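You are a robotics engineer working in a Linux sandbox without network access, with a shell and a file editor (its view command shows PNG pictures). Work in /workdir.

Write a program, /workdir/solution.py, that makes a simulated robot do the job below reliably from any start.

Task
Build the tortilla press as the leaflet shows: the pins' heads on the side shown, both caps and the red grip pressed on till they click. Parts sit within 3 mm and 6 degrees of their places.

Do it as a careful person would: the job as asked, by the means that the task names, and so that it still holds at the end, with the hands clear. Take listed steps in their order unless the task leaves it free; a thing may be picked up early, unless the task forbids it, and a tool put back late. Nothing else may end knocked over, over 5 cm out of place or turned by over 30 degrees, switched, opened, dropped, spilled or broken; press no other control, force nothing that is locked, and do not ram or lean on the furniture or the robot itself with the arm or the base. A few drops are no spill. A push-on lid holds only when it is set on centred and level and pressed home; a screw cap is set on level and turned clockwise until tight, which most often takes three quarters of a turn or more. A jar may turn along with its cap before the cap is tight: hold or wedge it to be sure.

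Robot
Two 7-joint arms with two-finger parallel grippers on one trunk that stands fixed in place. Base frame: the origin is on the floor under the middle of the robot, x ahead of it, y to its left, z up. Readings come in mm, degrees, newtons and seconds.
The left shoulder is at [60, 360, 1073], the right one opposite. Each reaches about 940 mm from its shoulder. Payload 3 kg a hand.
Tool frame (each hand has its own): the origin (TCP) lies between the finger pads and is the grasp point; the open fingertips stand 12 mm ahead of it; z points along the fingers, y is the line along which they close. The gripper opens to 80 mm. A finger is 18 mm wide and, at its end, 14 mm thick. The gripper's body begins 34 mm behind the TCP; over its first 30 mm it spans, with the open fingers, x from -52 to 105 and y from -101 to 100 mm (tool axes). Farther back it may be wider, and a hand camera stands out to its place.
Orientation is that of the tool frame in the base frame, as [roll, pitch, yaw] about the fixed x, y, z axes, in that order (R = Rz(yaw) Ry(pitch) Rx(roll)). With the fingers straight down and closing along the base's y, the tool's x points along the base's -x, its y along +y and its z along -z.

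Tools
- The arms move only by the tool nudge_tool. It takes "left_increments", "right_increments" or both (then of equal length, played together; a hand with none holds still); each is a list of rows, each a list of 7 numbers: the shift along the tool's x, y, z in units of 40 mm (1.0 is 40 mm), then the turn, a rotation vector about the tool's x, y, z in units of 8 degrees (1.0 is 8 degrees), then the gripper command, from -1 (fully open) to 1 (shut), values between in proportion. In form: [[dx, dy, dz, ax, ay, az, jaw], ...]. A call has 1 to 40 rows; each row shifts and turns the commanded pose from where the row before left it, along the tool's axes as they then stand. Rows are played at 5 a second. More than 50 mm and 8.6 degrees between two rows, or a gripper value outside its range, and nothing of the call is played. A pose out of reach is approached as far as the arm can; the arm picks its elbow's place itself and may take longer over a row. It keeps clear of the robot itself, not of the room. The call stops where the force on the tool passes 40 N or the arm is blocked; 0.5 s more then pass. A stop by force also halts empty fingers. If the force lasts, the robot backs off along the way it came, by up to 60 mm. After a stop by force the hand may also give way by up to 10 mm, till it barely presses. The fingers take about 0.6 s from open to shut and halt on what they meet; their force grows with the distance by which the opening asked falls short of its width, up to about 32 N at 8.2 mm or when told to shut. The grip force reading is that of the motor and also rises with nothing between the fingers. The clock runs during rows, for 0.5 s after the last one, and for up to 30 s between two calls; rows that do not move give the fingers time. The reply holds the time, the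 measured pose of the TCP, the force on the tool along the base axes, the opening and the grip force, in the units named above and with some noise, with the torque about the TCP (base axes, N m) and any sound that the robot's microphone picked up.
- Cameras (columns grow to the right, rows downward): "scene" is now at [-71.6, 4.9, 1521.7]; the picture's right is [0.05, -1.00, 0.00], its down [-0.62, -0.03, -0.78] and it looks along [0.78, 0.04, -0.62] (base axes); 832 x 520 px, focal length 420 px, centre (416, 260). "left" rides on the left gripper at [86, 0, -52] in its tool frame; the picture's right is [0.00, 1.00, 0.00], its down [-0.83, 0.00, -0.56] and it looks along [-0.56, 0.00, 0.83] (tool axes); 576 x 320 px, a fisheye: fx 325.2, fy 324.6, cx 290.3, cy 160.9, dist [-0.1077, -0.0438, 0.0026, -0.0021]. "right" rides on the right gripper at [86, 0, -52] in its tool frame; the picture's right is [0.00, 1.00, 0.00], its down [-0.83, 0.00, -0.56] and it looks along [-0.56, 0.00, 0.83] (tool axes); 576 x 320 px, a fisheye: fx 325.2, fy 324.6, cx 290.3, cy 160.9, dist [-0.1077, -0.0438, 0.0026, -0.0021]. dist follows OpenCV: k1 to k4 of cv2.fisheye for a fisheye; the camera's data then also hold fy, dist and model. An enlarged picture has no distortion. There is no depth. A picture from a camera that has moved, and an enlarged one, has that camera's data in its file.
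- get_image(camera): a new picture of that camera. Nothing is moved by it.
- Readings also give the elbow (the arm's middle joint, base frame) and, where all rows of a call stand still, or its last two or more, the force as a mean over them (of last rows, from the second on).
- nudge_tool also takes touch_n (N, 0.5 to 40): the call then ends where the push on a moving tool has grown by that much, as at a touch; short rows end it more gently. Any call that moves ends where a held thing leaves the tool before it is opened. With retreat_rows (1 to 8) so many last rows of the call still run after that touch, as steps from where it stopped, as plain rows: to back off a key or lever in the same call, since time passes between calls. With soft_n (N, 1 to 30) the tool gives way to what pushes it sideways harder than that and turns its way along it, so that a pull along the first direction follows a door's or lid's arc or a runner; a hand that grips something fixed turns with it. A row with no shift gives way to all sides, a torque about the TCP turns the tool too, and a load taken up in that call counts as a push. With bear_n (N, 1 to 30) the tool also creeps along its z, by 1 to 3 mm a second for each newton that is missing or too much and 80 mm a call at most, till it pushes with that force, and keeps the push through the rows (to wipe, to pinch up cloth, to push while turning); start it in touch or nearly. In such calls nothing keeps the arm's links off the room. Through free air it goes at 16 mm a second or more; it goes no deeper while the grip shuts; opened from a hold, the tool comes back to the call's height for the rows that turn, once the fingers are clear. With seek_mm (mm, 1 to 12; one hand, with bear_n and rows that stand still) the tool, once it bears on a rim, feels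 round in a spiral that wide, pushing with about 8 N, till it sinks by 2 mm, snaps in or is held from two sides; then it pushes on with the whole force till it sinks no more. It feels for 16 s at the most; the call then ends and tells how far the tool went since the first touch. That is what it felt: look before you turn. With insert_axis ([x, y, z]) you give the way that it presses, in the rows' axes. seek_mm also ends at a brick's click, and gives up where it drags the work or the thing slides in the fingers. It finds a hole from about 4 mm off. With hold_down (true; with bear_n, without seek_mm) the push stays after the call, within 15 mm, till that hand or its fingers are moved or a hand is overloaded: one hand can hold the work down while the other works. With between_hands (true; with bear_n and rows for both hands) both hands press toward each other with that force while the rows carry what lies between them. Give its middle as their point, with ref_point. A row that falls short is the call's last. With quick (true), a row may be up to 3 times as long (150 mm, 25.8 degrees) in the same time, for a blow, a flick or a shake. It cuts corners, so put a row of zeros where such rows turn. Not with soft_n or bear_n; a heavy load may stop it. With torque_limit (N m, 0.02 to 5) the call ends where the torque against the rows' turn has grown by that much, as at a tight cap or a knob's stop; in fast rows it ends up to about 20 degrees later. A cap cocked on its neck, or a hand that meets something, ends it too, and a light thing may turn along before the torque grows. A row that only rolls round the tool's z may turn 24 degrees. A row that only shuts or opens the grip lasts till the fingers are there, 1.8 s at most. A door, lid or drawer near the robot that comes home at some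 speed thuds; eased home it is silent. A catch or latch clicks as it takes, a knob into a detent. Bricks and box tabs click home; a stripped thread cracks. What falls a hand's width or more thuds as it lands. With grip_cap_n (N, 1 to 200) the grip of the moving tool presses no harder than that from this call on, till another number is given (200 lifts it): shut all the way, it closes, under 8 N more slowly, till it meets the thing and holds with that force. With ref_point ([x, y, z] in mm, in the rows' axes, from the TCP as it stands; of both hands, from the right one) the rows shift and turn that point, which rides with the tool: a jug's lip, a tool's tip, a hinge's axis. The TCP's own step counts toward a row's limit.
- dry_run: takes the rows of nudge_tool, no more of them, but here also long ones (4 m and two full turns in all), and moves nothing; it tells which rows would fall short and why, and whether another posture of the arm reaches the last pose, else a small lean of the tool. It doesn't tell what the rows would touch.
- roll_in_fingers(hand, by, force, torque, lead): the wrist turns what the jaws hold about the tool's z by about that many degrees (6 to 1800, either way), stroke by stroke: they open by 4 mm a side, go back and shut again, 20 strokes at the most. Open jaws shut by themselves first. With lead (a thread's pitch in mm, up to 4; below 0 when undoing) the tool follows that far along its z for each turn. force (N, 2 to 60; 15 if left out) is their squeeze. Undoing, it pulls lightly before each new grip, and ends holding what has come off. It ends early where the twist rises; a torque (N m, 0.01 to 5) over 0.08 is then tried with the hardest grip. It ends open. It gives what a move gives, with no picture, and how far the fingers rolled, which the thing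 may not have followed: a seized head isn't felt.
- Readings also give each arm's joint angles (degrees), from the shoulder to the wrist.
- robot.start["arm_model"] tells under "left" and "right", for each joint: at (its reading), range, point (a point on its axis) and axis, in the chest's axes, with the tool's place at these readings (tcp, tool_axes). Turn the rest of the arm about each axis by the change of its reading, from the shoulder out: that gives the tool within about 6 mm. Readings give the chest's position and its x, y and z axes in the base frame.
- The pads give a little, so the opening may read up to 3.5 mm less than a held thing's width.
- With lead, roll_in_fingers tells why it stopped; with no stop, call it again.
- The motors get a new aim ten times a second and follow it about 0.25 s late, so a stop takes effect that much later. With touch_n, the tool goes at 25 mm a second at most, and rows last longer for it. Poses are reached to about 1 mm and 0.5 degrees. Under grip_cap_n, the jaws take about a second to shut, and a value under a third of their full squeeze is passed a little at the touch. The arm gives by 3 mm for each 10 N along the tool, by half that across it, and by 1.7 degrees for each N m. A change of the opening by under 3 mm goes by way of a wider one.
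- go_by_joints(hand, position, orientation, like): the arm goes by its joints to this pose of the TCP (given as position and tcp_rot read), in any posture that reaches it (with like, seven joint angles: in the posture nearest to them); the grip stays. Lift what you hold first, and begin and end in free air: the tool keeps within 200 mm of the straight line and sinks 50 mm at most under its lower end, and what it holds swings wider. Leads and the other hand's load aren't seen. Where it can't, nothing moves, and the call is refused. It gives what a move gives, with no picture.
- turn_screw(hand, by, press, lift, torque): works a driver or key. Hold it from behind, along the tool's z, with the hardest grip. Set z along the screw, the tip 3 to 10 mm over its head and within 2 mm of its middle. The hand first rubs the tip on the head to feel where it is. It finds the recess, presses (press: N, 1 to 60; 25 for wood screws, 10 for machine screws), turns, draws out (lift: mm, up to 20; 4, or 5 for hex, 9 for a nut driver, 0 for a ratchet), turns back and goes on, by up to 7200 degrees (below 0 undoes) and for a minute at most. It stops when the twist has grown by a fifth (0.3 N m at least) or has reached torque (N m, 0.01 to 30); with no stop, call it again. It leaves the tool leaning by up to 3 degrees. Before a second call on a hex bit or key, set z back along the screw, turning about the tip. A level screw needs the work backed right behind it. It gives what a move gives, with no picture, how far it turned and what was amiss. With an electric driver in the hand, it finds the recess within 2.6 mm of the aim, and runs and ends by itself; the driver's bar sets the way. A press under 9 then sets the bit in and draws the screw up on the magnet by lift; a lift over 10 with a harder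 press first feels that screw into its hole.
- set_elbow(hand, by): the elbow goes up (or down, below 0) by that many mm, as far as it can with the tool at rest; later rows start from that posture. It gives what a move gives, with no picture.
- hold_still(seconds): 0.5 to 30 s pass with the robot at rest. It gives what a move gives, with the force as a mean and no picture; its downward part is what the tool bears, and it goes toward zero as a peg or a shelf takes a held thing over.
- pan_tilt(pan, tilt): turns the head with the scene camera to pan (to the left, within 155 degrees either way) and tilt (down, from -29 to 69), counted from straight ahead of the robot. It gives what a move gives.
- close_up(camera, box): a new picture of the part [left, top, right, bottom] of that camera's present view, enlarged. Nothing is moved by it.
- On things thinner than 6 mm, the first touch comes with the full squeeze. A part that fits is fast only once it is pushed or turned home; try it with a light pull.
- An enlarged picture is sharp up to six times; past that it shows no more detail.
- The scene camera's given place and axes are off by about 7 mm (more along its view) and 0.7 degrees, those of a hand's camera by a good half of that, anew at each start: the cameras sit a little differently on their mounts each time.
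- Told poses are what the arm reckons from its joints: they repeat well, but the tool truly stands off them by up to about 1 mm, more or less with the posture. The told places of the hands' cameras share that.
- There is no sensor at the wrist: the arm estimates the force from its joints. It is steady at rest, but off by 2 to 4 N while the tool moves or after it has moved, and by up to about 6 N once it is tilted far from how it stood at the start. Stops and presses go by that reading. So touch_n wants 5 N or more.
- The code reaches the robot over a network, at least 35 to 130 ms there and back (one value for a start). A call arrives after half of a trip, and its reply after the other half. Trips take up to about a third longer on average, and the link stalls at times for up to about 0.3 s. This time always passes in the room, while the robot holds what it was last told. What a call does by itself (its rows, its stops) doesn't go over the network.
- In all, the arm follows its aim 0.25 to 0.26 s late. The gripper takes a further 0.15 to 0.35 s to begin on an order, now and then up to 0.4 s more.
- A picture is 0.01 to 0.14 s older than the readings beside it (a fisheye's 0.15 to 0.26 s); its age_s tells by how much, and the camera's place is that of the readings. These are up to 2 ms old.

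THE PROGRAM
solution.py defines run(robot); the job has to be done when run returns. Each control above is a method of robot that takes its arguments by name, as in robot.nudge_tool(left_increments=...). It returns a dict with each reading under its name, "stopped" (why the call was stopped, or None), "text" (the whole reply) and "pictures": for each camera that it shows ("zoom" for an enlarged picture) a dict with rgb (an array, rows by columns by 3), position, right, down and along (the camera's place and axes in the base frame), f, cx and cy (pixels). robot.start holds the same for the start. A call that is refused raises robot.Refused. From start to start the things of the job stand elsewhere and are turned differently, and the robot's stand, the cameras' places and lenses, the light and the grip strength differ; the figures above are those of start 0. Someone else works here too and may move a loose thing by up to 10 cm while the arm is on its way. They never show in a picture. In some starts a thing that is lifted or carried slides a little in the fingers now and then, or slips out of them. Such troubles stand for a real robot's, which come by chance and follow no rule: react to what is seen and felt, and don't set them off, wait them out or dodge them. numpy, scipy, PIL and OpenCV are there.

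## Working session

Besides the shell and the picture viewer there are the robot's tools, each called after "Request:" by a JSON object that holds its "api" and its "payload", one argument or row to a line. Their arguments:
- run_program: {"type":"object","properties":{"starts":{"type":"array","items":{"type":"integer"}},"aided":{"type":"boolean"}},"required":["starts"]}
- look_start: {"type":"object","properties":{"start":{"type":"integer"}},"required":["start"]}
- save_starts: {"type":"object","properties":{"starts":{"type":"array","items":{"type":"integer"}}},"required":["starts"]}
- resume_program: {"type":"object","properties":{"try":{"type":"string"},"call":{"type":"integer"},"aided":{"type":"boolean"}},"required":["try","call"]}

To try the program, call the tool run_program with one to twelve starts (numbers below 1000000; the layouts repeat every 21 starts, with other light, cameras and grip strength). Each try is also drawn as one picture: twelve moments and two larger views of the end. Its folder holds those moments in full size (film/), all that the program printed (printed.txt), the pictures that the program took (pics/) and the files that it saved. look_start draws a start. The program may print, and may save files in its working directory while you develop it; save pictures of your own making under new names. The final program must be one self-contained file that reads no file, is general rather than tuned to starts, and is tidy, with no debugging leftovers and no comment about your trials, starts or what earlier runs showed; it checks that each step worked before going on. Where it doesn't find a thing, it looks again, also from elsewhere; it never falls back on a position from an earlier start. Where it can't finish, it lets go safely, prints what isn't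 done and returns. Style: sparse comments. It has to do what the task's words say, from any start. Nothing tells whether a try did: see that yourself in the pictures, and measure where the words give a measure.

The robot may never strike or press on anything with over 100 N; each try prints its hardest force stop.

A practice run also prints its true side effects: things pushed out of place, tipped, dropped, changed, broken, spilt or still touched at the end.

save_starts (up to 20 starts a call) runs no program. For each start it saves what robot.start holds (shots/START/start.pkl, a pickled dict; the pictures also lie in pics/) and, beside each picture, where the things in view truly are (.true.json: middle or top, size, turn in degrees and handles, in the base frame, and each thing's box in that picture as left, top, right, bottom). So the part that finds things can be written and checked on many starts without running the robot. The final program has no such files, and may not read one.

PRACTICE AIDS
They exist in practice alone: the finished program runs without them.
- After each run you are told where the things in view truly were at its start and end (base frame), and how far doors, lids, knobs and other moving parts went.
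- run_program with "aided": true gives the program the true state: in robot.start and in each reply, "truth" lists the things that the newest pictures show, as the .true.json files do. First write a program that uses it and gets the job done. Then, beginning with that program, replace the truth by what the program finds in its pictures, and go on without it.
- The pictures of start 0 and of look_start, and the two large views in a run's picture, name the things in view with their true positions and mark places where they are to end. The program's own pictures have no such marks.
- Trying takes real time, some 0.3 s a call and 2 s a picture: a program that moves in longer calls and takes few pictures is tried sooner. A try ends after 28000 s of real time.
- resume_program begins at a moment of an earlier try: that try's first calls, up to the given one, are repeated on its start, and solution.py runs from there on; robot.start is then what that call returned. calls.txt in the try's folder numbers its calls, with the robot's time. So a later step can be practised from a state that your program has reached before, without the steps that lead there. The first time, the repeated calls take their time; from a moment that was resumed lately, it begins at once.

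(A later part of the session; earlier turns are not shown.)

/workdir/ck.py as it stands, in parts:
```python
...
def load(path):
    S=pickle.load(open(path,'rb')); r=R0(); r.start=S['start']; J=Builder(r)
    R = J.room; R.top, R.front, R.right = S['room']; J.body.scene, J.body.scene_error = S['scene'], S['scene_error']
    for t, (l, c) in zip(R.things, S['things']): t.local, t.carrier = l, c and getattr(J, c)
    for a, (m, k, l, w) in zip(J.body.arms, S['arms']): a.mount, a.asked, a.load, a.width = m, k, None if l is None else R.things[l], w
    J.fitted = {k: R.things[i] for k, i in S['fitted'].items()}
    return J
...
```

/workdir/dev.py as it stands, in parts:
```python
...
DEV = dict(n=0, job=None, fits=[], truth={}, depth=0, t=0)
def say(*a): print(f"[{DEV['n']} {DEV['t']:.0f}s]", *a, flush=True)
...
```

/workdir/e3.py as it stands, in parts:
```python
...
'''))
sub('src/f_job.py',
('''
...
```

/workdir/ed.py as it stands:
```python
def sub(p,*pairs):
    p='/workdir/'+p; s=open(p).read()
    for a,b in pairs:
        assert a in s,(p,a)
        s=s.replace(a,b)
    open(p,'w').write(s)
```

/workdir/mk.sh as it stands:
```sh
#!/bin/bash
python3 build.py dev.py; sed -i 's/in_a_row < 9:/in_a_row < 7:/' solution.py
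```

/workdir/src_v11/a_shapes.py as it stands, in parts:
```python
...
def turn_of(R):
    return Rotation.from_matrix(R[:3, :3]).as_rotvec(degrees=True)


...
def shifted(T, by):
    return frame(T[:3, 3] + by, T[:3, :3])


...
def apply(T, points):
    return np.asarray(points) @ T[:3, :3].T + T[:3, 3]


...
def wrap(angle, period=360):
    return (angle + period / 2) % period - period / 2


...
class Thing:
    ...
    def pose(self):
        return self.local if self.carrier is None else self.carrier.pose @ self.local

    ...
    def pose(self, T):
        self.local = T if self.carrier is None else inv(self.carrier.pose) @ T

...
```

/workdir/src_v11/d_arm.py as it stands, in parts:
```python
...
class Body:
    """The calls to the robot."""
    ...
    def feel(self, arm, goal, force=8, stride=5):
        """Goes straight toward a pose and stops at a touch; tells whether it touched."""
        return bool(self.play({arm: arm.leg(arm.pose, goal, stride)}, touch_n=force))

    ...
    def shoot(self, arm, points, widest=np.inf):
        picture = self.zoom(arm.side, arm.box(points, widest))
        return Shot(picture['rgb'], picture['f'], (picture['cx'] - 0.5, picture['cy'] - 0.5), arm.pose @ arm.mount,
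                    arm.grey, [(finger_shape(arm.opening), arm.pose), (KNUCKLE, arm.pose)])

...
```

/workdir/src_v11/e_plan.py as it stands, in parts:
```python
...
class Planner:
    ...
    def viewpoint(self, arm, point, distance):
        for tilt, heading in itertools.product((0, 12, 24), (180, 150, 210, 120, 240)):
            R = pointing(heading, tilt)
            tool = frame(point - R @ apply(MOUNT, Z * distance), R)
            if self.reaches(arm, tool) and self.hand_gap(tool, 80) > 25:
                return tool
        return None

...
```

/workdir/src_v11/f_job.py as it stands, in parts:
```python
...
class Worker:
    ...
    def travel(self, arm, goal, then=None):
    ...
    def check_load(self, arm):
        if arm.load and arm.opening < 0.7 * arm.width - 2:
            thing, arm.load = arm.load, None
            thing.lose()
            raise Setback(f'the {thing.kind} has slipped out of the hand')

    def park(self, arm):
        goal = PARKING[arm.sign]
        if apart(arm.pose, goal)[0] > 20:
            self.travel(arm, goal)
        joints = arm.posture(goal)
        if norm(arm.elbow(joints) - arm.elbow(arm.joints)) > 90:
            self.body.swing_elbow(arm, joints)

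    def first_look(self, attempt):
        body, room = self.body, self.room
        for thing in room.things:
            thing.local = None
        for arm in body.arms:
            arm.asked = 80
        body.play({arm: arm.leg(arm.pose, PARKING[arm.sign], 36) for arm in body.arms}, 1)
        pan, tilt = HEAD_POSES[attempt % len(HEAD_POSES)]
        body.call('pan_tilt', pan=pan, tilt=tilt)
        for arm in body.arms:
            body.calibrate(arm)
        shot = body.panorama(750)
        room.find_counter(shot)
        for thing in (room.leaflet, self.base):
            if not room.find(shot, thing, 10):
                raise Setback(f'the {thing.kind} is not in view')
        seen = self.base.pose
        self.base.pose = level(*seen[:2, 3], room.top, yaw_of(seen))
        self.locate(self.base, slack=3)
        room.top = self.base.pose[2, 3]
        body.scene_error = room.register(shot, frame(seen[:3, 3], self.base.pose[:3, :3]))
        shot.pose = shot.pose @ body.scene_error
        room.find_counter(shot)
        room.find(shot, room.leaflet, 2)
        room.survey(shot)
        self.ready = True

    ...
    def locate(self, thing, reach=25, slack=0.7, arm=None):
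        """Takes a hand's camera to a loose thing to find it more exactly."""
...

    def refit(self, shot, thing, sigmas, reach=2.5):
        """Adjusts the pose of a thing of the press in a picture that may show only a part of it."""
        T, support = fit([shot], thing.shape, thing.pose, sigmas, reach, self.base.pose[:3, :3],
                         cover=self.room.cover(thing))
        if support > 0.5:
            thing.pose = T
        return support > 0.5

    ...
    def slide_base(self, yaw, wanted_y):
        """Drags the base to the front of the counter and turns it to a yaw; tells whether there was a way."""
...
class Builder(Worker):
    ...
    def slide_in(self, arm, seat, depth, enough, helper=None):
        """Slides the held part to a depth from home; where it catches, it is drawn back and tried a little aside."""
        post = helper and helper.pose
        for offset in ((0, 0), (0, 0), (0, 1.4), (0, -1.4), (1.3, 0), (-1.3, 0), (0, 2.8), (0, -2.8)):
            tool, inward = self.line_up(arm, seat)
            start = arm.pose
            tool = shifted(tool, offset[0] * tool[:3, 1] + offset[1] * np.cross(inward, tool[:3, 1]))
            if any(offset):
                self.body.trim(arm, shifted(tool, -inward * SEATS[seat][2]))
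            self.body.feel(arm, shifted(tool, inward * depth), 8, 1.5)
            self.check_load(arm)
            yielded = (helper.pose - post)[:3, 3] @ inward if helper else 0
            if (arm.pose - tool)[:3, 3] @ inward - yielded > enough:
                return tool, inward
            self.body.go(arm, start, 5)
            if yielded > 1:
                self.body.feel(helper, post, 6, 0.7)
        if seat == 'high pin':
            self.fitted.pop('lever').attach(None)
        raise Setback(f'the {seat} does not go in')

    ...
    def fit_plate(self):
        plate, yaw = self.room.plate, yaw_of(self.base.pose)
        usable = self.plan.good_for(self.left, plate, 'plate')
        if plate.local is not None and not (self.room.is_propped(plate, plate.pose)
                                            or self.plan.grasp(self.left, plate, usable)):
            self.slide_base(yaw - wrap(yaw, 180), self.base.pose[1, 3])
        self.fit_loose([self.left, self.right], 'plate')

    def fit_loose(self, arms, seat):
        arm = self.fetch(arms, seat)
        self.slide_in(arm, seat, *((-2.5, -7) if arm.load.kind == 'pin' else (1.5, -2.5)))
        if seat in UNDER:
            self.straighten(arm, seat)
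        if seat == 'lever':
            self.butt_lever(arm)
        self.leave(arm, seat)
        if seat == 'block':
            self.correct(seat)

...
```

Request:
{"api": "run_program", "payload": {
  "starts": [15,123,18,17,84,12,14,82],
  "aided": true
}}

```text
start 15: the program ran to its end; ended at 30 s after 18 calls; force stops 0; side effects: none; picture: runs/054_start15/film.png
truly, at the start (base frame, mm): press base middle [755.0, 22.0, 970.0], turned 5.0 degrees; top plate middle [644.0, 267.0, 940.0], turned -69.0 degrees; pressure block middle [664.0, 503.0, 930.0], turned -172.0 degrees; press lever middle [759.0, -127.0, 926.0], turned 179.0 degrees; pivot pin middle [720.0, -308.0, 930.0], turned 102.0 degrees; pivot pin middle [774.0, -296.0, 930.0], turned 102.0 degrees; lever grip middle [617.0, -197.0, 929.0], turned 165.0 degrees; pin cap middle [621.0, -260.0, 924.0], turned -35.0 degrees; pin cap middle [573.0, -279.0, 924.0], turned -6.0 degrees; pin rest middle [750.0, -315.0, 923.0], turned -78.0 degrees; tortilla press leaflet middle [885.0, 365.0, 1048.0], turned -89.0 degrees
truly, at the end (base frame, mm): press base middle [755.0, 22.0, 970.0], turned 5.0 degrees; top plate middle [644.0, 267.0, 940.0], turned -69.0 degrees; pressure block middle [664.0, 503.0, 930.0], turned -172.0 degrees; press lever middle [759.0, -127.0, 926.0], turned 179.0 degrees; pivot pin middle [720.0, -308.0, 930.0], turned 102.0 degrees; pivot pin middle [774.0, -296.0, 930.0], turned 102.0 degrees; lever grip middle [617.0, -197.0, 929.0], turned 165.0 degrees; pin cap middle [621.0, -260.0, 924.0], turned -35.0 degrees; pin cap middle [573.0, -279.0, 924.0], turned -6.0 degrees; wrap drawer middle [685.0, -124.0, 756.0], slid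 to 0.0 (shut 0.0, open 357.0); pin rest middle [750.0, -315.0, 923.0], turned -78.0 degrees; tortilla press leaflet middle [885.0, 365.0, 1048.0], turned -89.0 degrees
truly, parts that move: wrap drawer slides from 0 (shut) to 357 (open) mm: 0 at the start, 0 to 0 on the way, 0 at the end
.4    0.1  122.5] [-0.2 -0.1 -0. ]
[18 30s] EXP tall none
[18 30s] until
.......................................................................................................................................................................................................
.......................................................................................................................................................................................................
.......................................................................................................................................................................................................
.......................................................................................................................................................................................................
.......................................................................................................................................................................................................
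.......................................................................................................................................................................................................
.......................................................................................................................................................................................................
.......................................................................................................................................................................................................
.......................................................................................................................................................................................................
.......................................................................................................................................................................................................
.......................................................................................................................................................................................................
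.......................................................................................................................................................................................................

[18 30s] END 0 []  cpu 13

start 123: the program ran to its end; ended at 33 s after 18 calls; force stops 0; side effects: none; picture: runs/054_start123/film.png
truly, at the start (base frame, mm): press base middle [808.0, -21.0, 970.0], turned -6.0 degrees; top plate middle [650.0, 270.0, 940.0], turned 169.0 degrees; pressure block middle [704.0, 480.0, 930.0], turned -26.0 degrees; press lever middle [728.0, -166.0, 926.0], turned 177.0 degrees; pivot pin middle [719.0, -369.0, 930.0], turned 127.0 degrees; pivot pin middle [763.0, -335.0, 930.0], turned 127.0 degrees; lever grip middle [595.0, -254.0, 929.0], turned -178.0 degrees; pin cap middle [611.0, -298.0, 924.0], turned -18.0 degrees; pin cap middle [629.0, -417.0, 924.0], turned -10.0 degrees
truly, at the end (base frame, mm): press base middle [808.0, -21.0, 970.0], turned -6.0 degrees; top plate middle [650.0, 270.0, 940.0], turned 169.0 degrees; pressure block middle [704.0, 480.0, 930.0], turned -26.0 degrees; press lever middle [728.0, -166.0, 926.0], turned 177.0 degrees; pivot pin middle [719.0, -369.0, 930.0], turned 127.0 degrees; pivot pin middle [763.0, -335.0, 930.0], turned 127.0 degrees; lever grip middle [595.0, -254.0, 929.0], turned -178.0 degrees; pin cap middle [611.0, -298.0, 924.0], turned -18.0 degrees; pin cap middle [629.0, -417.0, 924.0], turned -10.0 degrees; wrap drawer middle [685.0, -174.0, 756.0], slid to 0.0 (shut 0.0, open 357.0); tortilla press leaflet middle [879.0, 310.0, 1048.0], turned -90.0 degrees; pin rest middle [749.0, -363.0, 923.0], turned -53.0 degrees
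truly, parts that move: wrap drawer slides from 0 (shut) to 357 (open) mm: 0 at the start, 0 to 0 on the way, 0 at the end
.9    0.3  122.2] [-0.  -0.1 -0.2]
[18 33s] EXP tall none
[18 33s] until
.......................................................................................................................................................................................................
.......................................................................................................................................................................................................
.......................................................................................................................................................................................................
.......................................................................................................................................................................................................
.......................................................................................................................................................................................................
.......................................................................................................................................................................................................
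.......................................................................................................................................................................................................
.......................................................................................................................................................................................................
.......................................................................................................................................................................................................
.......................................................................................................................................................................................................
.......................................................................................................................................................................................................
.......................................................................................................................................................................................................

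[18 33s] END 0 []  cpu 11

start 18: the program ran to its end; ended at 30 s after 17 calls; force stops 0; side effects: none; picture: runs/054_start18/film.png
truly, at the start (base frame, mm): press base middle [808.0, -21.0, 970.0], turned -6.0 degrees; top plate middle [650.0, 270.0, 940.0], turned 169.0 degrees; pressure block middle [704.0, 480.0, 930.0], turned -26.0 degrees; press lever middle [728.0, -166.0, 926.0], turned 177.0 degrees; pivot pin middle [719.0, -369.0, 930.0], turned 127.0 degrees; pivot pin middle [763.0, -335.0, 930.0], turned 127.0 degrees; lever grip middle [595.0, -254.0, 929.0], turned -178.0 degrees; pin cap middle [611.0, -298.0, 924.0], turned -18.0 degrees; pin cap middle [629.0, -417.0, 924.0], turned -10.0 degrees; tortilla press leaflet middle [879.0, 310.0, 1048.0], turned -90.0 degrees; pin rest middle [749.0, -363.0, 923.0], turned -53.0 degrees
truly, at the end (base frame, mm): press base middle [733.0, -35.0, 970.0], turned -8.0 degrees; top plate middle [650.0, 270.0, 940.0], turned 169.0 degrees; pressure block middle [704.0, 480.0, 930.0], turned -26.0 degrees; press lever middle [728.0, -166.0, 926.0], turned 177.0 degrees; pivot pin middle [719.0, -369.0, 930.0], turned 127.0 degrees; pivot pin middle [763.0, -335.0, 930.0], turned 127.0 degrees; lever grip middle [595.0, -254.0, 929.0], turned -178.0 degrees; pin cap middle [611.0, -298.0, 924.0], turned -18.0 degrees; pin cap middle [629.0, -417.0, 924.0], turned -10.0 degrees; wrap drawer middle [685.0, -174.0, 756.0], slid to 0.0 (shut 0.0, open 357.0); tortilla press leaflet middle [879.0, 310.0, 1048.0], turned -90.0 degrees; pin rest middle [749.0, -363.0, 923.0], turned -53.0 degrees
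truly, parts that move: wrap drawer slides from 0 (shut) to 357 (open) mm: 0 at the start, 0 to 0 on the way, 0 at the end
.1    1.2  122.9] [ 0.   0.1 -0.3]
[17 30s] EXP tall none
[17 30s] until
.......................................................................................................................................................................................................
.......................................................................................................................................................................................................
.......................................................................................................................................................................................................
.......................................................................................................................................................................................................
.......................................................................................................................................................................................................
.......................................................................................................................................................................................................
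.......................................................................................................................................................................................................
.......................................................................................................................................................................................................
.......................................................................................................................................................................................................
.......................................................................................................................................................................................................
.......................................................................................................................................................................................................
.......................................................................................................................................................................................................

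[17 30s] END 0 []  cpu 11

start 17: the program ran to its end; ended at 29 s after 20 calls; force stops 0; side effects: none; picture: runs/054_start17/film.png
truly, at the start (base frame, mm): press base middle [811.0, 135.0, 970.0], turned -2.0 degrees; top plate middle [616.0, 406.0, 940.0], turned -79.0 degrees; pressure block middle [708.0, 676.0, 930.0], turned -100.0 degrees; press lever middle [775.0, -26.0, 926.0], turned 176.0 degrees; pivot pin middle [803.0, -201.0, 930.0], turned 94.0 degrees; pivot pin middle [859.0, -197.0, 930.0], turned 94.0 degrees; lever grip middle [738.0, -112.0, 929.0], turned 166.0 degrees; pin cap middle [589.0, -54.0, 924.0], turned -25.0 degrees; pin cap middle [606.0, -107.0, 924.0], turned 18.0 degrees; pin rest middle [832.0, -212.0, 923.0], turned -86.0 degrees
truly, at the end (base frame, mm): press base middle [811.0, 135.0, 970.0], turned -2.0 degrees; top plate middle [616.0, 406.0, 940.0], turned -79.0 degrees; pressure block middle [708.0, 676.0, 930.0], turned -100.0 degrees; press lever middle [775.0, -26.0, 926.0], turned 176.0 degrees; pivot pin middle [803.0, -201.0, 930.0], turned 94.0 degrees; pivot pin middle [859.0, -197.0, 930.0], turned 94.0 degrees; lever grip middle [738.0, -112.0, 929.0], turned 166.0 degrees; pin cap middle [589.0, -54.0, 924.0], turned -25.0 degrees; pin cap middle [606.0, -107.0, 924.0], turned 18.0 degrees; tortilla press leaflet middle [873.0, 486.0, 1048.0], turned -94.0 degrees; pin rest middle [832.0, -212.0, 923.0], turned -86.0 degrees; wrap drawer middle [685.0, -24.0, 756.0], slid to 0.0 (shut 0.0, open 357.0); fridge door middle [351.0, -719.0, 1262.0], turned to 0.0 degrees (shut 0.0, open 112.0)
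truly, parts that move: fridge door turns from 0 (shut) to 112 (open) degrees: 0 at the start, 0 to 0 on the way, 0 at the end; wrap drawer slides from 0 (shut) to 357 (open) mm: 0 at the start, 0 to 0 on the way, 0 at the end
] -0.45 0.78 tool [ 69.3  -1.5 141.9] [ -0.  -23.8  -0. ]
[20 29s] until
.......................................................................................................................................................................................................
.......................................................................................................................................................................................................
.......................................................................................................................................................................................................
.......................................................................................................................................................................................................
.......................................................................................................................................................................................................
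.......................................................................................................................................................................................................
.......................................................................................................................................................................................................
.......................................................................................................................................................................................................
.......................................................................................................................................................................................................
.......................................................................................................................................................................................................
.......................................................................................................................................................................................................
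.......................................................................................................................................................................................................

[20 29s] END 0 []  cpu 12

start 84: the program ran to its end; ended at 32 s after 20 calls; force stops 0; side effects: none; picture: runs/054_start84/film.png
truly, at the start (base frame, mm): press base middle [703.0, -32.0, 970.0], turned 178.0 degrees; top plate middle [627.0, 227.0, 940.0], turned -2.0 degrees; pressure block middle [667.0, 412.0, 930.0], turned 157.0 degrees; press lever middle [718.0, -171.0, 926.0], turned -174.0 degrees; pivot pin middle [788.0, -319.0, 930.0], turned 62.0 degrees; pivot pin middle [838.0, -345.0, 930.0], turned 62.0 degrees; lever grip middle [742.0, -232.0, 929.0], turned -178.0 degrees; pin cap middle [580.0, -319.0, 924.0], turned -16.0 degrees; pin cap middle [551.0, -361.0, 924.0], turned 18.0 degrees; pin rest middle [807.0, -344.0, 923.0], turned -118.0 degrees
truly, at the end (base frame, mm): press base middle [703.0, -32.0, 970.0], turned 178.0 degrees; top plate middle [627.0, 227.0, 940.0], turned -2.0 degrees; pressure block middle [667.0, 412.0, 930.0], turned 157.0 degrees; press lever middle [718.0, -171.0, 926.0], turned -174.0 degrees; pivot pin middle [788.0, -319.0, 930.0], turned 62.0 degrees; pivot pin middle [838.0, -345.0, 930.0], turned 62.0 degrees; lever grip middle [742.0, -232.0, 929.0], turned -178.0 degrees; pin cap middle [580.0, -319.0, 924.0], turned -16.0 degrees; pin cap middle [551.0, -361.0, 924.0], turned 18.0 degrees; wrap drawer middle [685.0, -174.0, 756.0], slid to 0.0 (shut 0.0, open 357.0); pin rest middle [807.0, -344.0, 923.0], turned -118.0 degrees; tortilla press leaflet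 middle [882.0, 303.0, 1048.0], turned -90.0 degrees
truly, parts that move: wrap drawer slides from 0 (shut) to 357 (open) mm: 0 at the start, 0 to 0 on the way, 0 at the end
 0.6] 0.25 0.84 tool [108.2  -0.6 150.4] [ 0.2 -0.1 -0.3]
[20 32s] until
.......................................................................................................................................................................................................
.......................................................................................................................................................................................................
.......................................................................................................................................................................................................
.......................................................................................................................................................................................................
.......................................................................................................................................................................................................
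.......................................................................................................................................................................................................
.......................................................................................................................................................................................................
.......................................................................................................................................................................................................
.......................................................................................................................................................................................................
.......................................................................................................................................................................................................
.......................................................................................................................................................................................................
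.......................................................................................................................................................................................................

[20 32s] END 0 []  cpu 10

start 12: the program ran to its end; ended at 27 s after 20 calls; force stops 0; side effects: none; picture: runs/054_start12/film.png
truly, at the start (base frame, mm): press base middle [756.0, 135.0, 970.0], turned -7.0 degrees; top plate middle [650.0, 454.0, 940.0], turned -98.0 degrees; pressure block middle [614.0, 660.0, 930.0], turned 48.0 degrees; press lever middle [740.0, -16.0, 926.0], turned 172.0 degrees; pivot pin middle [855.0, -113.0, 930.0], turned 80.0 degrees; pivot pin middle [910.0, -123.0, 930.0], turned 80.0 degrees; lever grip middle [645.0, -93.0, 929.0], turned -165.0 degrees; pin cap middle [724.0, -218.0, 924.0], turned 32.0 degrees; pin cap middle [679.0, -285.0, 924.0], turned -20.0 degrees; tortilla press leaflet middle [876.0, 466.0, 1048.0], turned -88.0 degrees; pin rest middle [881.0, -132.0, 923.0], turned -100.0 degrees
truly, at the end (base frame, mm): press base middle [756.0, 135.0, 970.0], turned -7.0 degrees; top plate middle [650.0, 454.0, 940.0], turned -98.0 degrees; pressure block middle [614.0, 660.0, 930.0], turned 48.0 degrees; press lever middle [740.0, -16.0, 926.0], turned 172.0 degrees; pivot pin middle [855.0, -113.0, 930.0], turned 80.0 degrees; pivot pin middle [910.0, -123.0, 930.0], turned 80.0 degrees; lever grip middle [645.0, -93.0, 929.0], turned -165.0 degrees; pin cap middle [724.0, -218.0, 924.0], turned 32.0 degrees; pin cap middle [679.0, -285.0, 924.0], turned -20.0 degrees; pin rest middle [881.0, -132.0, 923.0], turned -100.0 degrees; wrap drawer middle [685.0, -24.0,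 756.0], slid to 0.0 (shut 0.0, open 357.0); tortilla press leaflet middle [876.0, 466.0, 1048.0], turned -88.0 degrees; fridge door middle [351.0, -719.0, 1262.0], turned to 0.0 degrees (shut 0.0, open 112.0)
truly, parts that move: fridge door turns from 0 (shut) to 112 (open) degrees: 0 at the start, 0 to 0 on the way, 0 at the end; wrap drawer slides from 0 (shut) to 357 (open) mm: 0 at the start, 0 to 0 on the way, 0 at the end
8] 0.23 0.92 tool [ 75.7 -22.9 140.6] [  6.4 -23.2  29.2]
[20 27s] until
.......................................................................................................................................................................................................
.......................................................................................................................................................................................................
.......................................................................................................................................................................................................
.......................................................................................................................................................................................................
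.......................................................................................................................................................................................................
.......................................................................................................................................................................................................
.......................................................................................................................................................................................................
.......................................................................................................................................................................................................
.......................................................................................................................................................................................................
.......................................................................................................................................................................................................
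.......................................................................................................................................................................................................
.......................................................................................................................................................................................................

[20 27s] END 0 []  cpu 11

start 14: the program ran to its end; ended at 25 s after 16 calls; force stops 0; side effects: none; picture: runs/054_start14/film.png
truly, at the start (base frame, mm): press base middle [775.0, 21.0, 970.0], turned 178.0 degrees; top plate middle [605.0, 257.0, 940.0], turned 99.0 degrees; pressure block middle [669.0, 453.0, 930.0], turned -158.0 degrees; press lever middle [797.0, -135.0, 926.0], turned 179.0 degrees; pivot pin middle [745.0, -284.0, 930.0], turned 52.0 degrees; pivot pin middle [789.0, -318.0, 930.0], turned 52.0 degrees; lever grip middle [572.0, -123.0, 929.0], turned -179.0 degrees; pin cap middle [637.0, -165.0, 924.0], turned 14.0 degrees; pin cap middle [631.0, -339.0, 924.0], turned 37.0 degrees; pin rest middle [758.0, -312.0, 923.0], turned -128.0 degrees
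truly, at the end (base frame, mm): press base middle [775.0, 21.0, 970.0], turned 178.0 degrees; top plate middle [605.0, 257.0, 940.0], turned 99.0 degrees; pressure block middle [669.0, 453.0, 930.0], turned -158.0 degrees; press lever middle [797.0, -135.0, 926.0], turned 179.0 degrees; pivot pin middle [745.0, -284.0, 930.0], turned 52.0 degrees; pivot pin middle [789.0, -318.0, 930.0], turned 52.0 degrees; lever grip middle [572.0, -123.0, 929.0], turned -179.0 degrees; pin cap middle [637.0, -165.0, 924.0], turned 14.0 degrees; pin cap middle [631.0, -339.0, 924.0], turned 37.0 degrees; wrap drawer middle [685.0, -124.0, 756.0], slid to 0.0 (shut 0.0, open 357.0); pin rest middle [758.0, -312.0, 923.0], turned -128.0 degrees; tortilla press leaflet middle [880.0, 375.0, 1048.0], turned -91.0 degrees
truly, parts that move: wrap drawer slides from 0 (shut) to 357 (open) mm: 0 at the start, 0 to 0 on the way, 0 at the end
 1.9] 0.16 0.89 tool [109.3   0.6 150.6] [ 0.  -0.2  0.2]
[16 25s] until
.......................................................................................................................................................................................................
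.......................................................................................................................................................................................................
.......................................................................................................................................................................................................
.......................................................................................................................................................................................................
.......................................................................................................................................................................................................
.......................................................................................................................................................................................................
.......................................................................................................................................................................................................
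.......................................................................................................................................................................................................
.......................................................................................................................................................................................................
.......................................................................................................................................................................................................
.......................................................................................................................................................................................................
.......................................................................................................................................................................................................

[16 25s] END 0 []  cpu 11

start 82: the program ran to its end; ended at 31 s after 20 calls; force stops 0; side effects: none; picture: runs/054_start82/film.png
truly, at the start (base frame, mm): press base middle [768.0, 24.0, 970.0], turned 3.0 degrees; top plate middle [643.0, 291.0, 940.0], turned -89.0 degrees; pressure block middle [641.0, 529.0, 930.0], turned -176.0 degrees; press lever middle [714.0, -117.0, 926.0], turned 175.0 degrees; pivot pin middle [830.0, -299.0, 930.0], turned 98.0 degrees; pivot pin middle [885.0, -291.0, 930.0], turned 98.0 degrees; lever grip middle [707.0, -221.0, 929.0], turned 155.0 degrees; pin cap middle [542.0, -250.0, 924.0], turned 34.0 degrees; pin cap middle [619.0, -282.0, 924.0], turned -12.0 degrees; tortilla press leaflet middle [857.0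, 382.0, 1048.0], turned -88.0 degrees; pin rest middle [860.0, -308.0, 923.0], turned -82.0 degrees
truly, at the end (base frame, mm): press base middle [768.0, 24.0, 970.0], turned 3.0 degrees; top plate middle [643.0, 291.0, 940.0], turned -89.0 degrees; pressure block middle [641.0, 529.0, 930.0], turned -176.0 degrees; press lever middle [714.0, -117.0, 926.0], turned 175.0 degrees; pivot pin middle [830.0, -299.0, 930.0], turned 98.0 degrees; pivot pin middle [885.0, -291.0, 930.0], turned 98.0 degrees; lever grip middle [707.0, -221.0, 929.0], turned 155.0 degrees; pin cap middle [542.0, -250.0, 924.0], turned 34.0 degrees; pin cap middle [619.0, -282.0, 924.0], turned -12.0 degrees; tortilla press leaflet middle [857.0, 382.0, 1048.0], turned -88.0 degrees; pin rest middle [860.0, -308.0, 923.0], turned -82.0 degrees; wrap drawer middle [685.0, -124.0, 756.0], slid to 0.0 (shut 0.0, open 357.0)
truly, parts that move: wrap drawer slides from 0 (shut) to 357 (open) mm: 0 at the start, 0 to 0 on the way, 0 at the end
] -0.12 0.85 tool [ 68.5   2.2 141.7] [  0.1 -24.    0.1]
[20 31s] until
.......................................................................................................................................................................................................
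.......................................................................................................................................................................................................
.......................................................................................................................................................................................................
.......................................................................................................................................................................................................
.......................................................................................................................................................................................................
.......................................................................................................................................................................................................
.......................................................................................................................................................................................................
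.......................................................................................................................................................................................................
.......................................................................................................................................................................................................
.......................................................................................................................................................................................................
.......................................................................................................................................................................................................
.......................................................................................................................................................................................................

[20 31s] END 0 []  cpu 14
```

```bash
cd /workdir; for d in runs/054*; do echo $d; grep "EXP\|SETB" $d/printed.txt | sed 's/  */ /g' | cut -c1-150; done
```

```text
runs/054_start12
[12 12s] EXP far [ 1.2 -1. 1.2] 0.2
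[14 21s] EXP mid [0.4 0.3 1. ] 0.2 0.80 tool [ -7.1 -6. 121.7] [-0.1 -0.1 30.2]
[16 22s] EXP mid2 [-0. 0.4 1.1] 0.25 0.80 tool [ 1.3 1.8 104.6] [-0.1 -0.1 30.2]
[18 24s] EXP low [ 0.7 -0.4 2. ] 0.23 0.79 tool [-106.6 0.1 122.5] [-0.2 0. 0. ]
[20 27s] EXP tall [-0.4 0.1 0.8] 0.23 0.92 tool [ 75.7 -22.9 140.6] [ 6.4 -23.2 29.2]
runs/054_start123
[13 14s] EXP far [ 1.1 0.1 -0.7] -0.02
[16 30s] EXP mid [-0.1 -0.4 1.8] 0.14 0.86 tool [-35.1 -24.5 108.8] [ 6.5 -23. 29.8]
[16 30s] EXP mid2 none
[18 33s] EXP low [ 0.4 -0.4 0.1] 0.05 0.81 tool [-106.9 0.3 122.2] [-0. -0.1 -0.2]
[18 33s] EXP tall none
runs/054_start14
[12 12s] EXP far [1.1 0.9 0.9] 0.27
[14 22s] EXP mid [1. 0.9 1.4] 0.25 0.90 tool [ 27.7 0.6 117.6] [ -0.1 -12.1 -0. ]
[14 22s] EXP mid2 none
[14 22s] EXP low none
[16 25s] EXP tall [1.4 1.1 1.9] 0.16 0.89 tool [109.3 0.6 150.6] [ 0. -0.2 0.2]
runs/054_start15
[12 13s] EXP far [-1.6 -0.6 -0. ] -0.41
[14 25s] EXP mid [-0.8 -0.3 0.6] -0.43 0.78 tool [-10.6 1.5 121.2] [-0.1 0.2 0. ]
[16 28s] EXP mid2 [-0.3 -0.4 0.9] -0.45 0.82 tool [ 1.3 0.4 103.8] [-0. -0.2 30.1]
[18 30s] EXP low [-0.2 -0.6 -0. ] -0.42 0.80 tool [-108.4 0.1 122.5] [-0.2 -0.1 -0. ]
[18 30s] EXP tall none
runs/054_start17
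[12 12s] EXP far [-1.6 -0.7 0.4] -0.45
[14 22s] EXP mid [ 0.1 -0.2 0.2] -0.4 0.80 tool [-27.4 -0.9 117.6] [ 0. -11.9 0.1]
[16 24s] EXP mid2 [ 0. -0.1 0.3] -0.45 0.85 tool [-13. -0.7 103.6] [ 0.1 -12.2 0.1]
[18 27s] EXP low [ 0.6 -0.6 0.5] -0.45 0.73 tool [-107. 0.2 122.3] [-0.2 -0.2 -0.1]
[20 29s] EXP tall [ 0.5 -0.5 0.4] -0.45 0.78 tool [ 69.3 -1.5 141.9] [ -0. -23.8 -0. ]
runs/054_start18
[12 12s] EXP far [1.8 0.2 0.2] 0.12
[15 27s] EXP mid [78.6 15.7 -1.4] 2.35 0.28 tool [-37.6 -28. 109.3] [ 6.2 -23.3 29.5]
[15 27s] EXP mid2 none
[17 30s] EXP low [77.1 16. 0.1] 2.36 0.11 tool [-107.1 1.2 122.9] [ 0. 0.1 -0.3]
[17 30s] EXP tall none
runs/054_start82
[12 12s] EXP far [0.2 1.3 0.3] -0.23
[14 24s] EXP mid [0.4 1.2 0.8] -0.22 0.86 tool [-27.3 1.7 117.5] [ -0.1 -12.1 -0. ]
[16 26s] EXP mid2 [0.4 1. 0.2] -0.22 0.82 tool [-13.5 0.3 103. ] [ -0.1 -12. -0. ]
[18 28s] EXP low [0.7 1.2 0.5] -0.17 0.82 tool [-107.5 0.6 122.8] [-0. -0. 0.1]
[20 31s] EXP tall [-0. 0.3 1.5] -0.12 0.85 tool [ 68.5 2.2 141.7] [ 0.1 -24. 0.1]
runs/054_start84
[13 13s] EXP far [ 1. -1.1 1.4] 0.19
[16 27s] EXP mid [0.3 0.3 0.2] 0.27 0.78 tool [ 7.8 -1. 120.1] [0.2 0. 0.2]
[18 29s] EXP mid2 [0.3 0.1 0.4] 0.22 0.78 tool [ -1.8 -0.2 104.7] [-0.3 -0. 0.1]
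[18 29s] EXP low none
[20 32s] EXP tall [0.8 0. 0.6] 0.25 0.84 tool [108.2 -0.6 150.4] [ 0.2 -0.1 -0.3]
```

```bash
cd /workdir && python3 - <<'E'
from ed import sub
sub('src/f_job.py',
("""        self.locate(self.base, slack=3)
        room.top = self.base.pose[2, 3]
""","""        self.locate(self.base, slack=3)
        from_afar = self.base.pose[2, 3]
        self.pinpoint_base()
        room.top = (from_afar + self.base.pose[2, 3]) / 2
"""),
("""    def refit(self, shot, thing, sigmas, reach=2.5):""",
'''    def pinpoint_base(self):
        """Measures the bare base from close by, where a hand's camera is truest; the plate will hide it later."""
        arm, base = self.left, self.base
        if (goal := self.plan.viewpoint(arm, apply(base.pose, Z * 32), 170)) is not None:
            self.park(self.right)
            self.travel(arm, goal)
            self.refit(self.body.shoot(arm, apply(base.pose, base.shape.corners)), base, (4, 4, 2, 0.1, 0.1, 0.4), 5)

    def refit(self, shot, thing, sigmas, reach=2.5):'''),
("""            self.body.feel(arm, shifted(tool, inward * depth), 8, 1.5)
            self.check_load(arm)
""","""            self.body.feel(arm, shifted(tool, inward * depth), 8, 1.5)
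            if seat == 'plate' and -36 < (arm.pose - tool)[:3, 3] @ inward < enough:
                self.body.feel(arm, shifted(tool, inward * depth), 11, 1.5)  # It rubs between the posts.
            self.check_load(arm)
"""),
("""            self.slide_base(yaw - wrap(yaw, 180), self.base.pose[1, 3])
        self.fit_loose(""","""            self.slide_base(yaw - wrap(yaw, 180), self.base.pose[1, 3])
        self.pinpoint_base()
        self.fit_loose("""),
("""        self.slide_in(arm, seat, *((-2.5, -7) if arm.load.kind == 'pin' else (1.5, -2.5)))
""","""        self.slide_in(arm, seat, *{'pin': (-2.5, -7), 'plate': (1.5, -6)}.get(arm.load.kind, (1.5, -2.5)))
"""))
E
cat > hook.py <<'E'
_pl = Body.play
def pl(self, paths, pause=0, **o):
    if traceback.extract_stack()[-2].name == 'slide_base' and pause == 2:
        (arm, path), = paths.items()
        say('DRAG', len(path), arm.pose[:3, 3], arm.force, arm.opening)
        for i in range(0, len(path), 4):
            s = _pl(self, {arm: path[i:i + 4]}, 0)
            want = path[min(i + 3, len(path) - 1)]
            say('DRAG', i, arm.pose[:3, 3], 'lag', (want - arm.pose)[:3, 3], turn_of(want @ inv(arm.pose)), 'F', arm.force, 'M', DEV['reply'][arm.side + '_moment'], arm.opening, s or '')
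            if s: return s
        return None
    return _pl(self, paths, pause, **o)
Body.play = pl
_sb2 = Builder.fit_loose
def fl2(self, arms, seat):
    if seat == 'low pin': raise KeyboardInterrupt
    return _sb2(self, arms, seat)
Builder.fit_loose = fl2
E
printf '\n\n' > dev.cfg; ./mk.sh; awk 'length>120{print FILENAME": "FNR}' src/*.py
```

```text
(no output)
```

Request:
{"api": "run_program", "payload": {
  "starts": [123,15,16,134],
  "aided": true
}}

```text
start 123: the program ran to its end; ended at 158 s after 83 calls; force stops 0; side effects: none; picture: runs/055_start123/film.png
truly, at the start (base frame, mm): press base middle [808.0, -21.0, 970.0], turned -6.0 degrees; top plate middle [650.0, 270.0, 940.0], turned 169.0 degrees; pressure block middle [704.0, 480.0, 930.0], turned -26.0 degrees; press lever middle [728.0, -166.0, 926.0], turned 177.0 degrees; pivot pin middle [719.0, -369.0, 930.0], turned 127.0 degrees; pivot pin middle [763.0, -335.0, 930.0], turned 127.0 degrees; lever grip middle [595.0, -254.0, 929.0], turned -178.0 degrees; pin cap middle [611.0, -298.0, 924.0], turned -18.0 degrees; pin cap middle [629.0, -417.0, 924.0], turned -10.0 degrees
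truly, at the end (base frame, mm): press base middle [645.0, 24.0, 970.0], turned -1.0 degrees; top plate middle [628.0, 24.0, 973.0], turned -1.0 degrees; pressure block middle [704.0, 480.0, 930.0], turned -26.0 degrees; press lever middle [728.0, -166.0, 926.0], turned 177.0 degrees; pivot pin middle [719.0, -369.0, 930.0], turned 127.0 degrees; pivot pin middle [763.0, -335.0, 930.0], turned 127.0 degrees; lever grip middle [595.0, -254.0, 929.0], turned -178.0 degrees; pin cap middle [611.0, -298.0, 924.0], turned -18.0 degrees; pin cap middle [629.0, -417.0, 924.0], turned -10.0 degrees; tortilla press leaflet middle [879.0, 310.0, 1048.0], turned -90.0 degrees; wrap drawer middle [685.0, -174.0, 756.0], slid to 0.0 (shut 0.0, open 357.0)
truly, parts that move: wrap drawer slides from 0 (shut) to 357 (open) mm: 0 at the start, 0 to 0 on the way, 0 at the end; baking tool drawer slides from 0 (shut) to 357 (open) mm: 0 at the start, 0 to 0 on the way, 0 at the end
3.5 915.3] -0.9 err [-1.  -0.4  1.5] yaw 0 tilt 0
[83 158s] until
.......................................................................................................................................................................................................
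.......................................................................................................................................................................................................
.......................................................................................................................................................................................................
.......................................................................................................................................................................................................
.......................................................................................................................................................................................................
.......................................................................................................................................................................................................
.......................................................................................................................................................................................................
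.......................................................................................................................................................................................................
.......................................................................................................................................................................................................
.......................................................................................................................................................................................................
.......................................................................................................................................................................................................
.......................................................................................................................................................................................................

[83 158s] END 1 [] pp 0.9 cpu 15

start 15: the program ran to its end; ended at 156 s after 87 calls; force stops 1, the hardest at 40 N; side effects: none; picture: runs/055_start15/film.png
truly, at the start (base frame, mm): press base middle [755.0, 22.0, 970.0], turned 5.0 degrees; top plate middle [644.0, 267.0, 940.0], turned -69.0 degrees; pressure block middle [664.0, 503.0, 930.0], turned -172.0 degrees; press lever middle [759.0, -127.0, 926.0], turned 179.0 degrees; pivot pin middle [720.0, -308.0, 930.0], turned 102.0 degrees; pivot pin middle [774.0, -296.0, 930.0], turned 102.0 degrees; lever grip middle [617.0, -197.0, 929.0], turned 165.0 degrees; pin cap middle [621.0, -260.0, 924.0], turned -35.0 degrees; pin cap middle [573.0, -279.0, 924.0], turned -6.0 degrees; pin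 rest middle [750.0, -315.0, 923.0], turned -78.0 degrees; tortilla press leaflet middle [885.0, 365.0, 1048.0], turned -89.0 degrees
truly, at the end (base frame, mm): press base middle [643.0, 65.0, 970.0], turned 0.0 degrees; top plate middle [626.0, 65.0, 973.0], turned 0.0 degrees; pressure block middle [664.0, 503.0, 930.0], turned -172.0 degrees; press lever middle [759.0, -127.0, 926.0], turned 179.0 degrees; pivot pin middle [720.0, -308.0, 930.0], turned 102.0 degrees; pivot pin middle [774.0, -296.0, 930.0], turned 102.0 degrees; lever grip middle [617.0, -197.0, 929.0], turned 165.0 degrees; pin cap middle [621.0, -260.0, 924.0], turned -35.0 degrees; pin cap middle [573.0, -279.0, 924.0], turned -6.0 degrees; wrap drawer middle [685.0, -124.0, 756.0], slid to 0.0 (shut 0.0, open 357.0)
truly, parts that move: wrap drawer slides from 0 (shut) to 357 (open) mm: 0 at the start, 0 to 0 on the way, 0 at the end; baking tool drawer slides from 0 (shut) to 357 (open) mm: 0 at the start, 0 to 0 on the way, 0 at the end
.6  1.1] yaw -0 tilt 0
[87 155s] until
.......................................................................................................................................................................................................
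.......................................................................................................................................................................................................
.......................................................................................................................................................................................................
.......................................................................................................................................................................................................
.......................................................................................................................................................................................................
.......................................................................................................................................................................................................
.......................................................................................................................................................................................................
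.......................................................................................................................................................................................................
.......................................................................................................................................................................................................
.......................................................................................................................................................................................................
.......................................................................................................................................................................................................
.......................................................................................................................................................................................................

[87 155s] END 1 ['57 the base met something'] pp 0.9 cpu 20

start 16: the program ran to its end; ended at 135 s after 68 calls; force stops 0; side effects: none; picture: runs/055_start16/film.png
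truly, at the start (base frame, mm): press base middle [841.0, -30.0, 970.0], turned 2.0 degrees; top plate middle [616.0, 301.0, 940.0], turned -50.0 degrees; pressure block middle [554.0, 101.0, 930.0], turned -108.0 degrees; press lever middle [769.0, -169.0, 926.0], turned 178.0 degrees; pivot pin middle [790.0, -333.0, 930.0], turned 92.0 degrees; pivot pin middle [846.0, -331.0, 930.0], turned 92.0 degrees; lever grip middle [708.0, -234.0, 929.0], turned -167.0 degrees; pin cap middle [585.0, -290.0, 924.0], turned -28.0 degrees; pin cap middle [635.0, -345.0, 924.0], turned 16.0 degrees
truly, at the end (base frame, mm): press base middle [649.0, -30.0, 970.0], turned 0.0 degrees; top plate middle [631.0, -30.0, 973.0], turned 0.0 degrees; pressure block middle [554.0, 101.0, 930.0], turned -108.0 degrees; press lever middle [769.0, -169.0, 926.0], turned 178.0 degrees; pivot pin middle [790.0, -333.0, 930.0], turned 92.0 degrees; pivot pin middle [846.0, -331.0, 930.0], turned 92.0 degrees; lever grip middle [708.0, -234.0, 929.0], turned -167.0 degrees; pin cap middle [585.0, -290.0, 924.0], turned -28.0 degrees; pin cap middle [635.0, -345.0, 924.0], turned 16.0 degrees; wrap drawer middle [685.0, -174.0, 756.0], slid to 0.0 (shut 0.0, open 357.0); pin rest middle [818.0, -345.0, 923.0], turned -88.0 degrees; tortilla press leaflet middle [870.0, 325.0, 1048.0], turned -93.0 degrees
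truly, parts that move: wrap drawer slides from 0 (shut) to 357 (open) mm: 0 at the start, 0 to 0 on the way, 0 at the end; baking tool drawer slides from 0 (shut) to 357 (open) mm: 0 at the start, 0 to 0 on the way, 0 at the end
n cpu 17
[68 134s] slide_base 0 22.62404464818482
[68 134s] until
.......................................................................................................................................................................................................
.......................................................................................................................................................................................................
.......................................................................................................................................................................................................
.......................................................................................................................................................................................................
.......................................................................................................................................................................................................
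.......................................................................................................................................................................................................
.......................................................................................................................................................................................................
.......................................................................................................................................................................................................
.......................................................................................................................................................................................................
.......................................................................................................................................................................................................
.......................................................................................................................................................................................................
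.......................................................................................................................................................................................................

[68 134s] END 1 [] pp 0.1 cpu 17

start 134: the program ran to its end; ended at 183 s after 108 calls; force stops 0; side effects: none; picture: runs/055_start134/film.png
truly, at the start (base frame, mm): press base middle [766.0, 23.0, 970.0], turned 171.0 degrees; top plate middle [696.0, 296.0, 940.0], turned -99.0 degrees; pressure block middle [624.0, 499.0, 930.0], turned -60.0 degrees; press lever middle [759.0, -110.0, 926.0], turned 180.0 degrees; pivot pin middle [751.0, -293.0, 930.0], turned 58.0 degrees; pivot pin middle [798.0, -322.0, 930.0], turned 58.0 degrees; lever grip middle [784.0, -199.0, 929.0], turned 171.0 degrees; pin cap middle [608.0, -186.0, 924.0], turned 5.0 degrees; pin cap middle [675.0, -217.0, 924.0], turned -21.0 degrees; tortilla press leaflet middle [917.0, 387.0, 1048.0], turned -88.0 degrees; pin rest middle [767.0, -319.0, 923.0], turned -122.0 degrees
truly, at the end (base frame, mm): press base middle [692.0, 92.0, 970.0], turned 5.0 degrees; top plate middle [674.0, 90.0, 973.0], turned 5.0 degrees; pressure block middle [624.0, 499.0, 930.0], turned -60.0 degrees; press lever middle [759.0, -110.0, 926.0], turned 180.0 degrees; pivot pin middle [751.0, -293.0, 930.0], turned 58.0 degrees; pivot pin middle [798.0, -322.0, 930.0], turned 58.0 degrees; lever grip middle [784.0, -199.0, 929.0], turned 171.0 degrees; pin cap middle [608.0, -186.0, 924.0], turned 5.0 degrees; pin cap middle [675.0, -217.0, 924.0], turned -21.0 degrees; wrap drawer middle [735.0, -124.0, 756.0], slid to 0.0 (shut 0.0, open 357.0); tortilla press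 leaflet middle [917.0, 387.0, 1048.0], turned -88.0 degrees
truly, parts that move: wrap drawer slides from 0 (shut) to 357 (open) mm: 0 at the start, 0 to 0 on the way, 0 at the end; baking tool drawer slides from 0 (shut) to 357 (open) mm: 0 at the start, 0 to 0 on the way, 0 at the end
9 915.8] 4.9 err [ 0.7 -1.   2. ] yaw -0 tilt 0
[108 182s] until
.......................................................................................................................................................................................................
.......................................................................................................................................................................................................
.......................................................................................................................................................................................................
.......................................................................................................................................................................................................
.......................................................................................................................................................................................................
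.......................................................................................................................................................................................................
.......................................................................................................................................................................................................
.......................................................................................................................................................................................................
.......................................................................................................................................................................................................
.......................................................................................................................................................................................................
.......................................................................................................................................................................................................
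.......................................................................................................................................................................................................

[108 182s] END 1 [] pp 0.5 cpu 18
```

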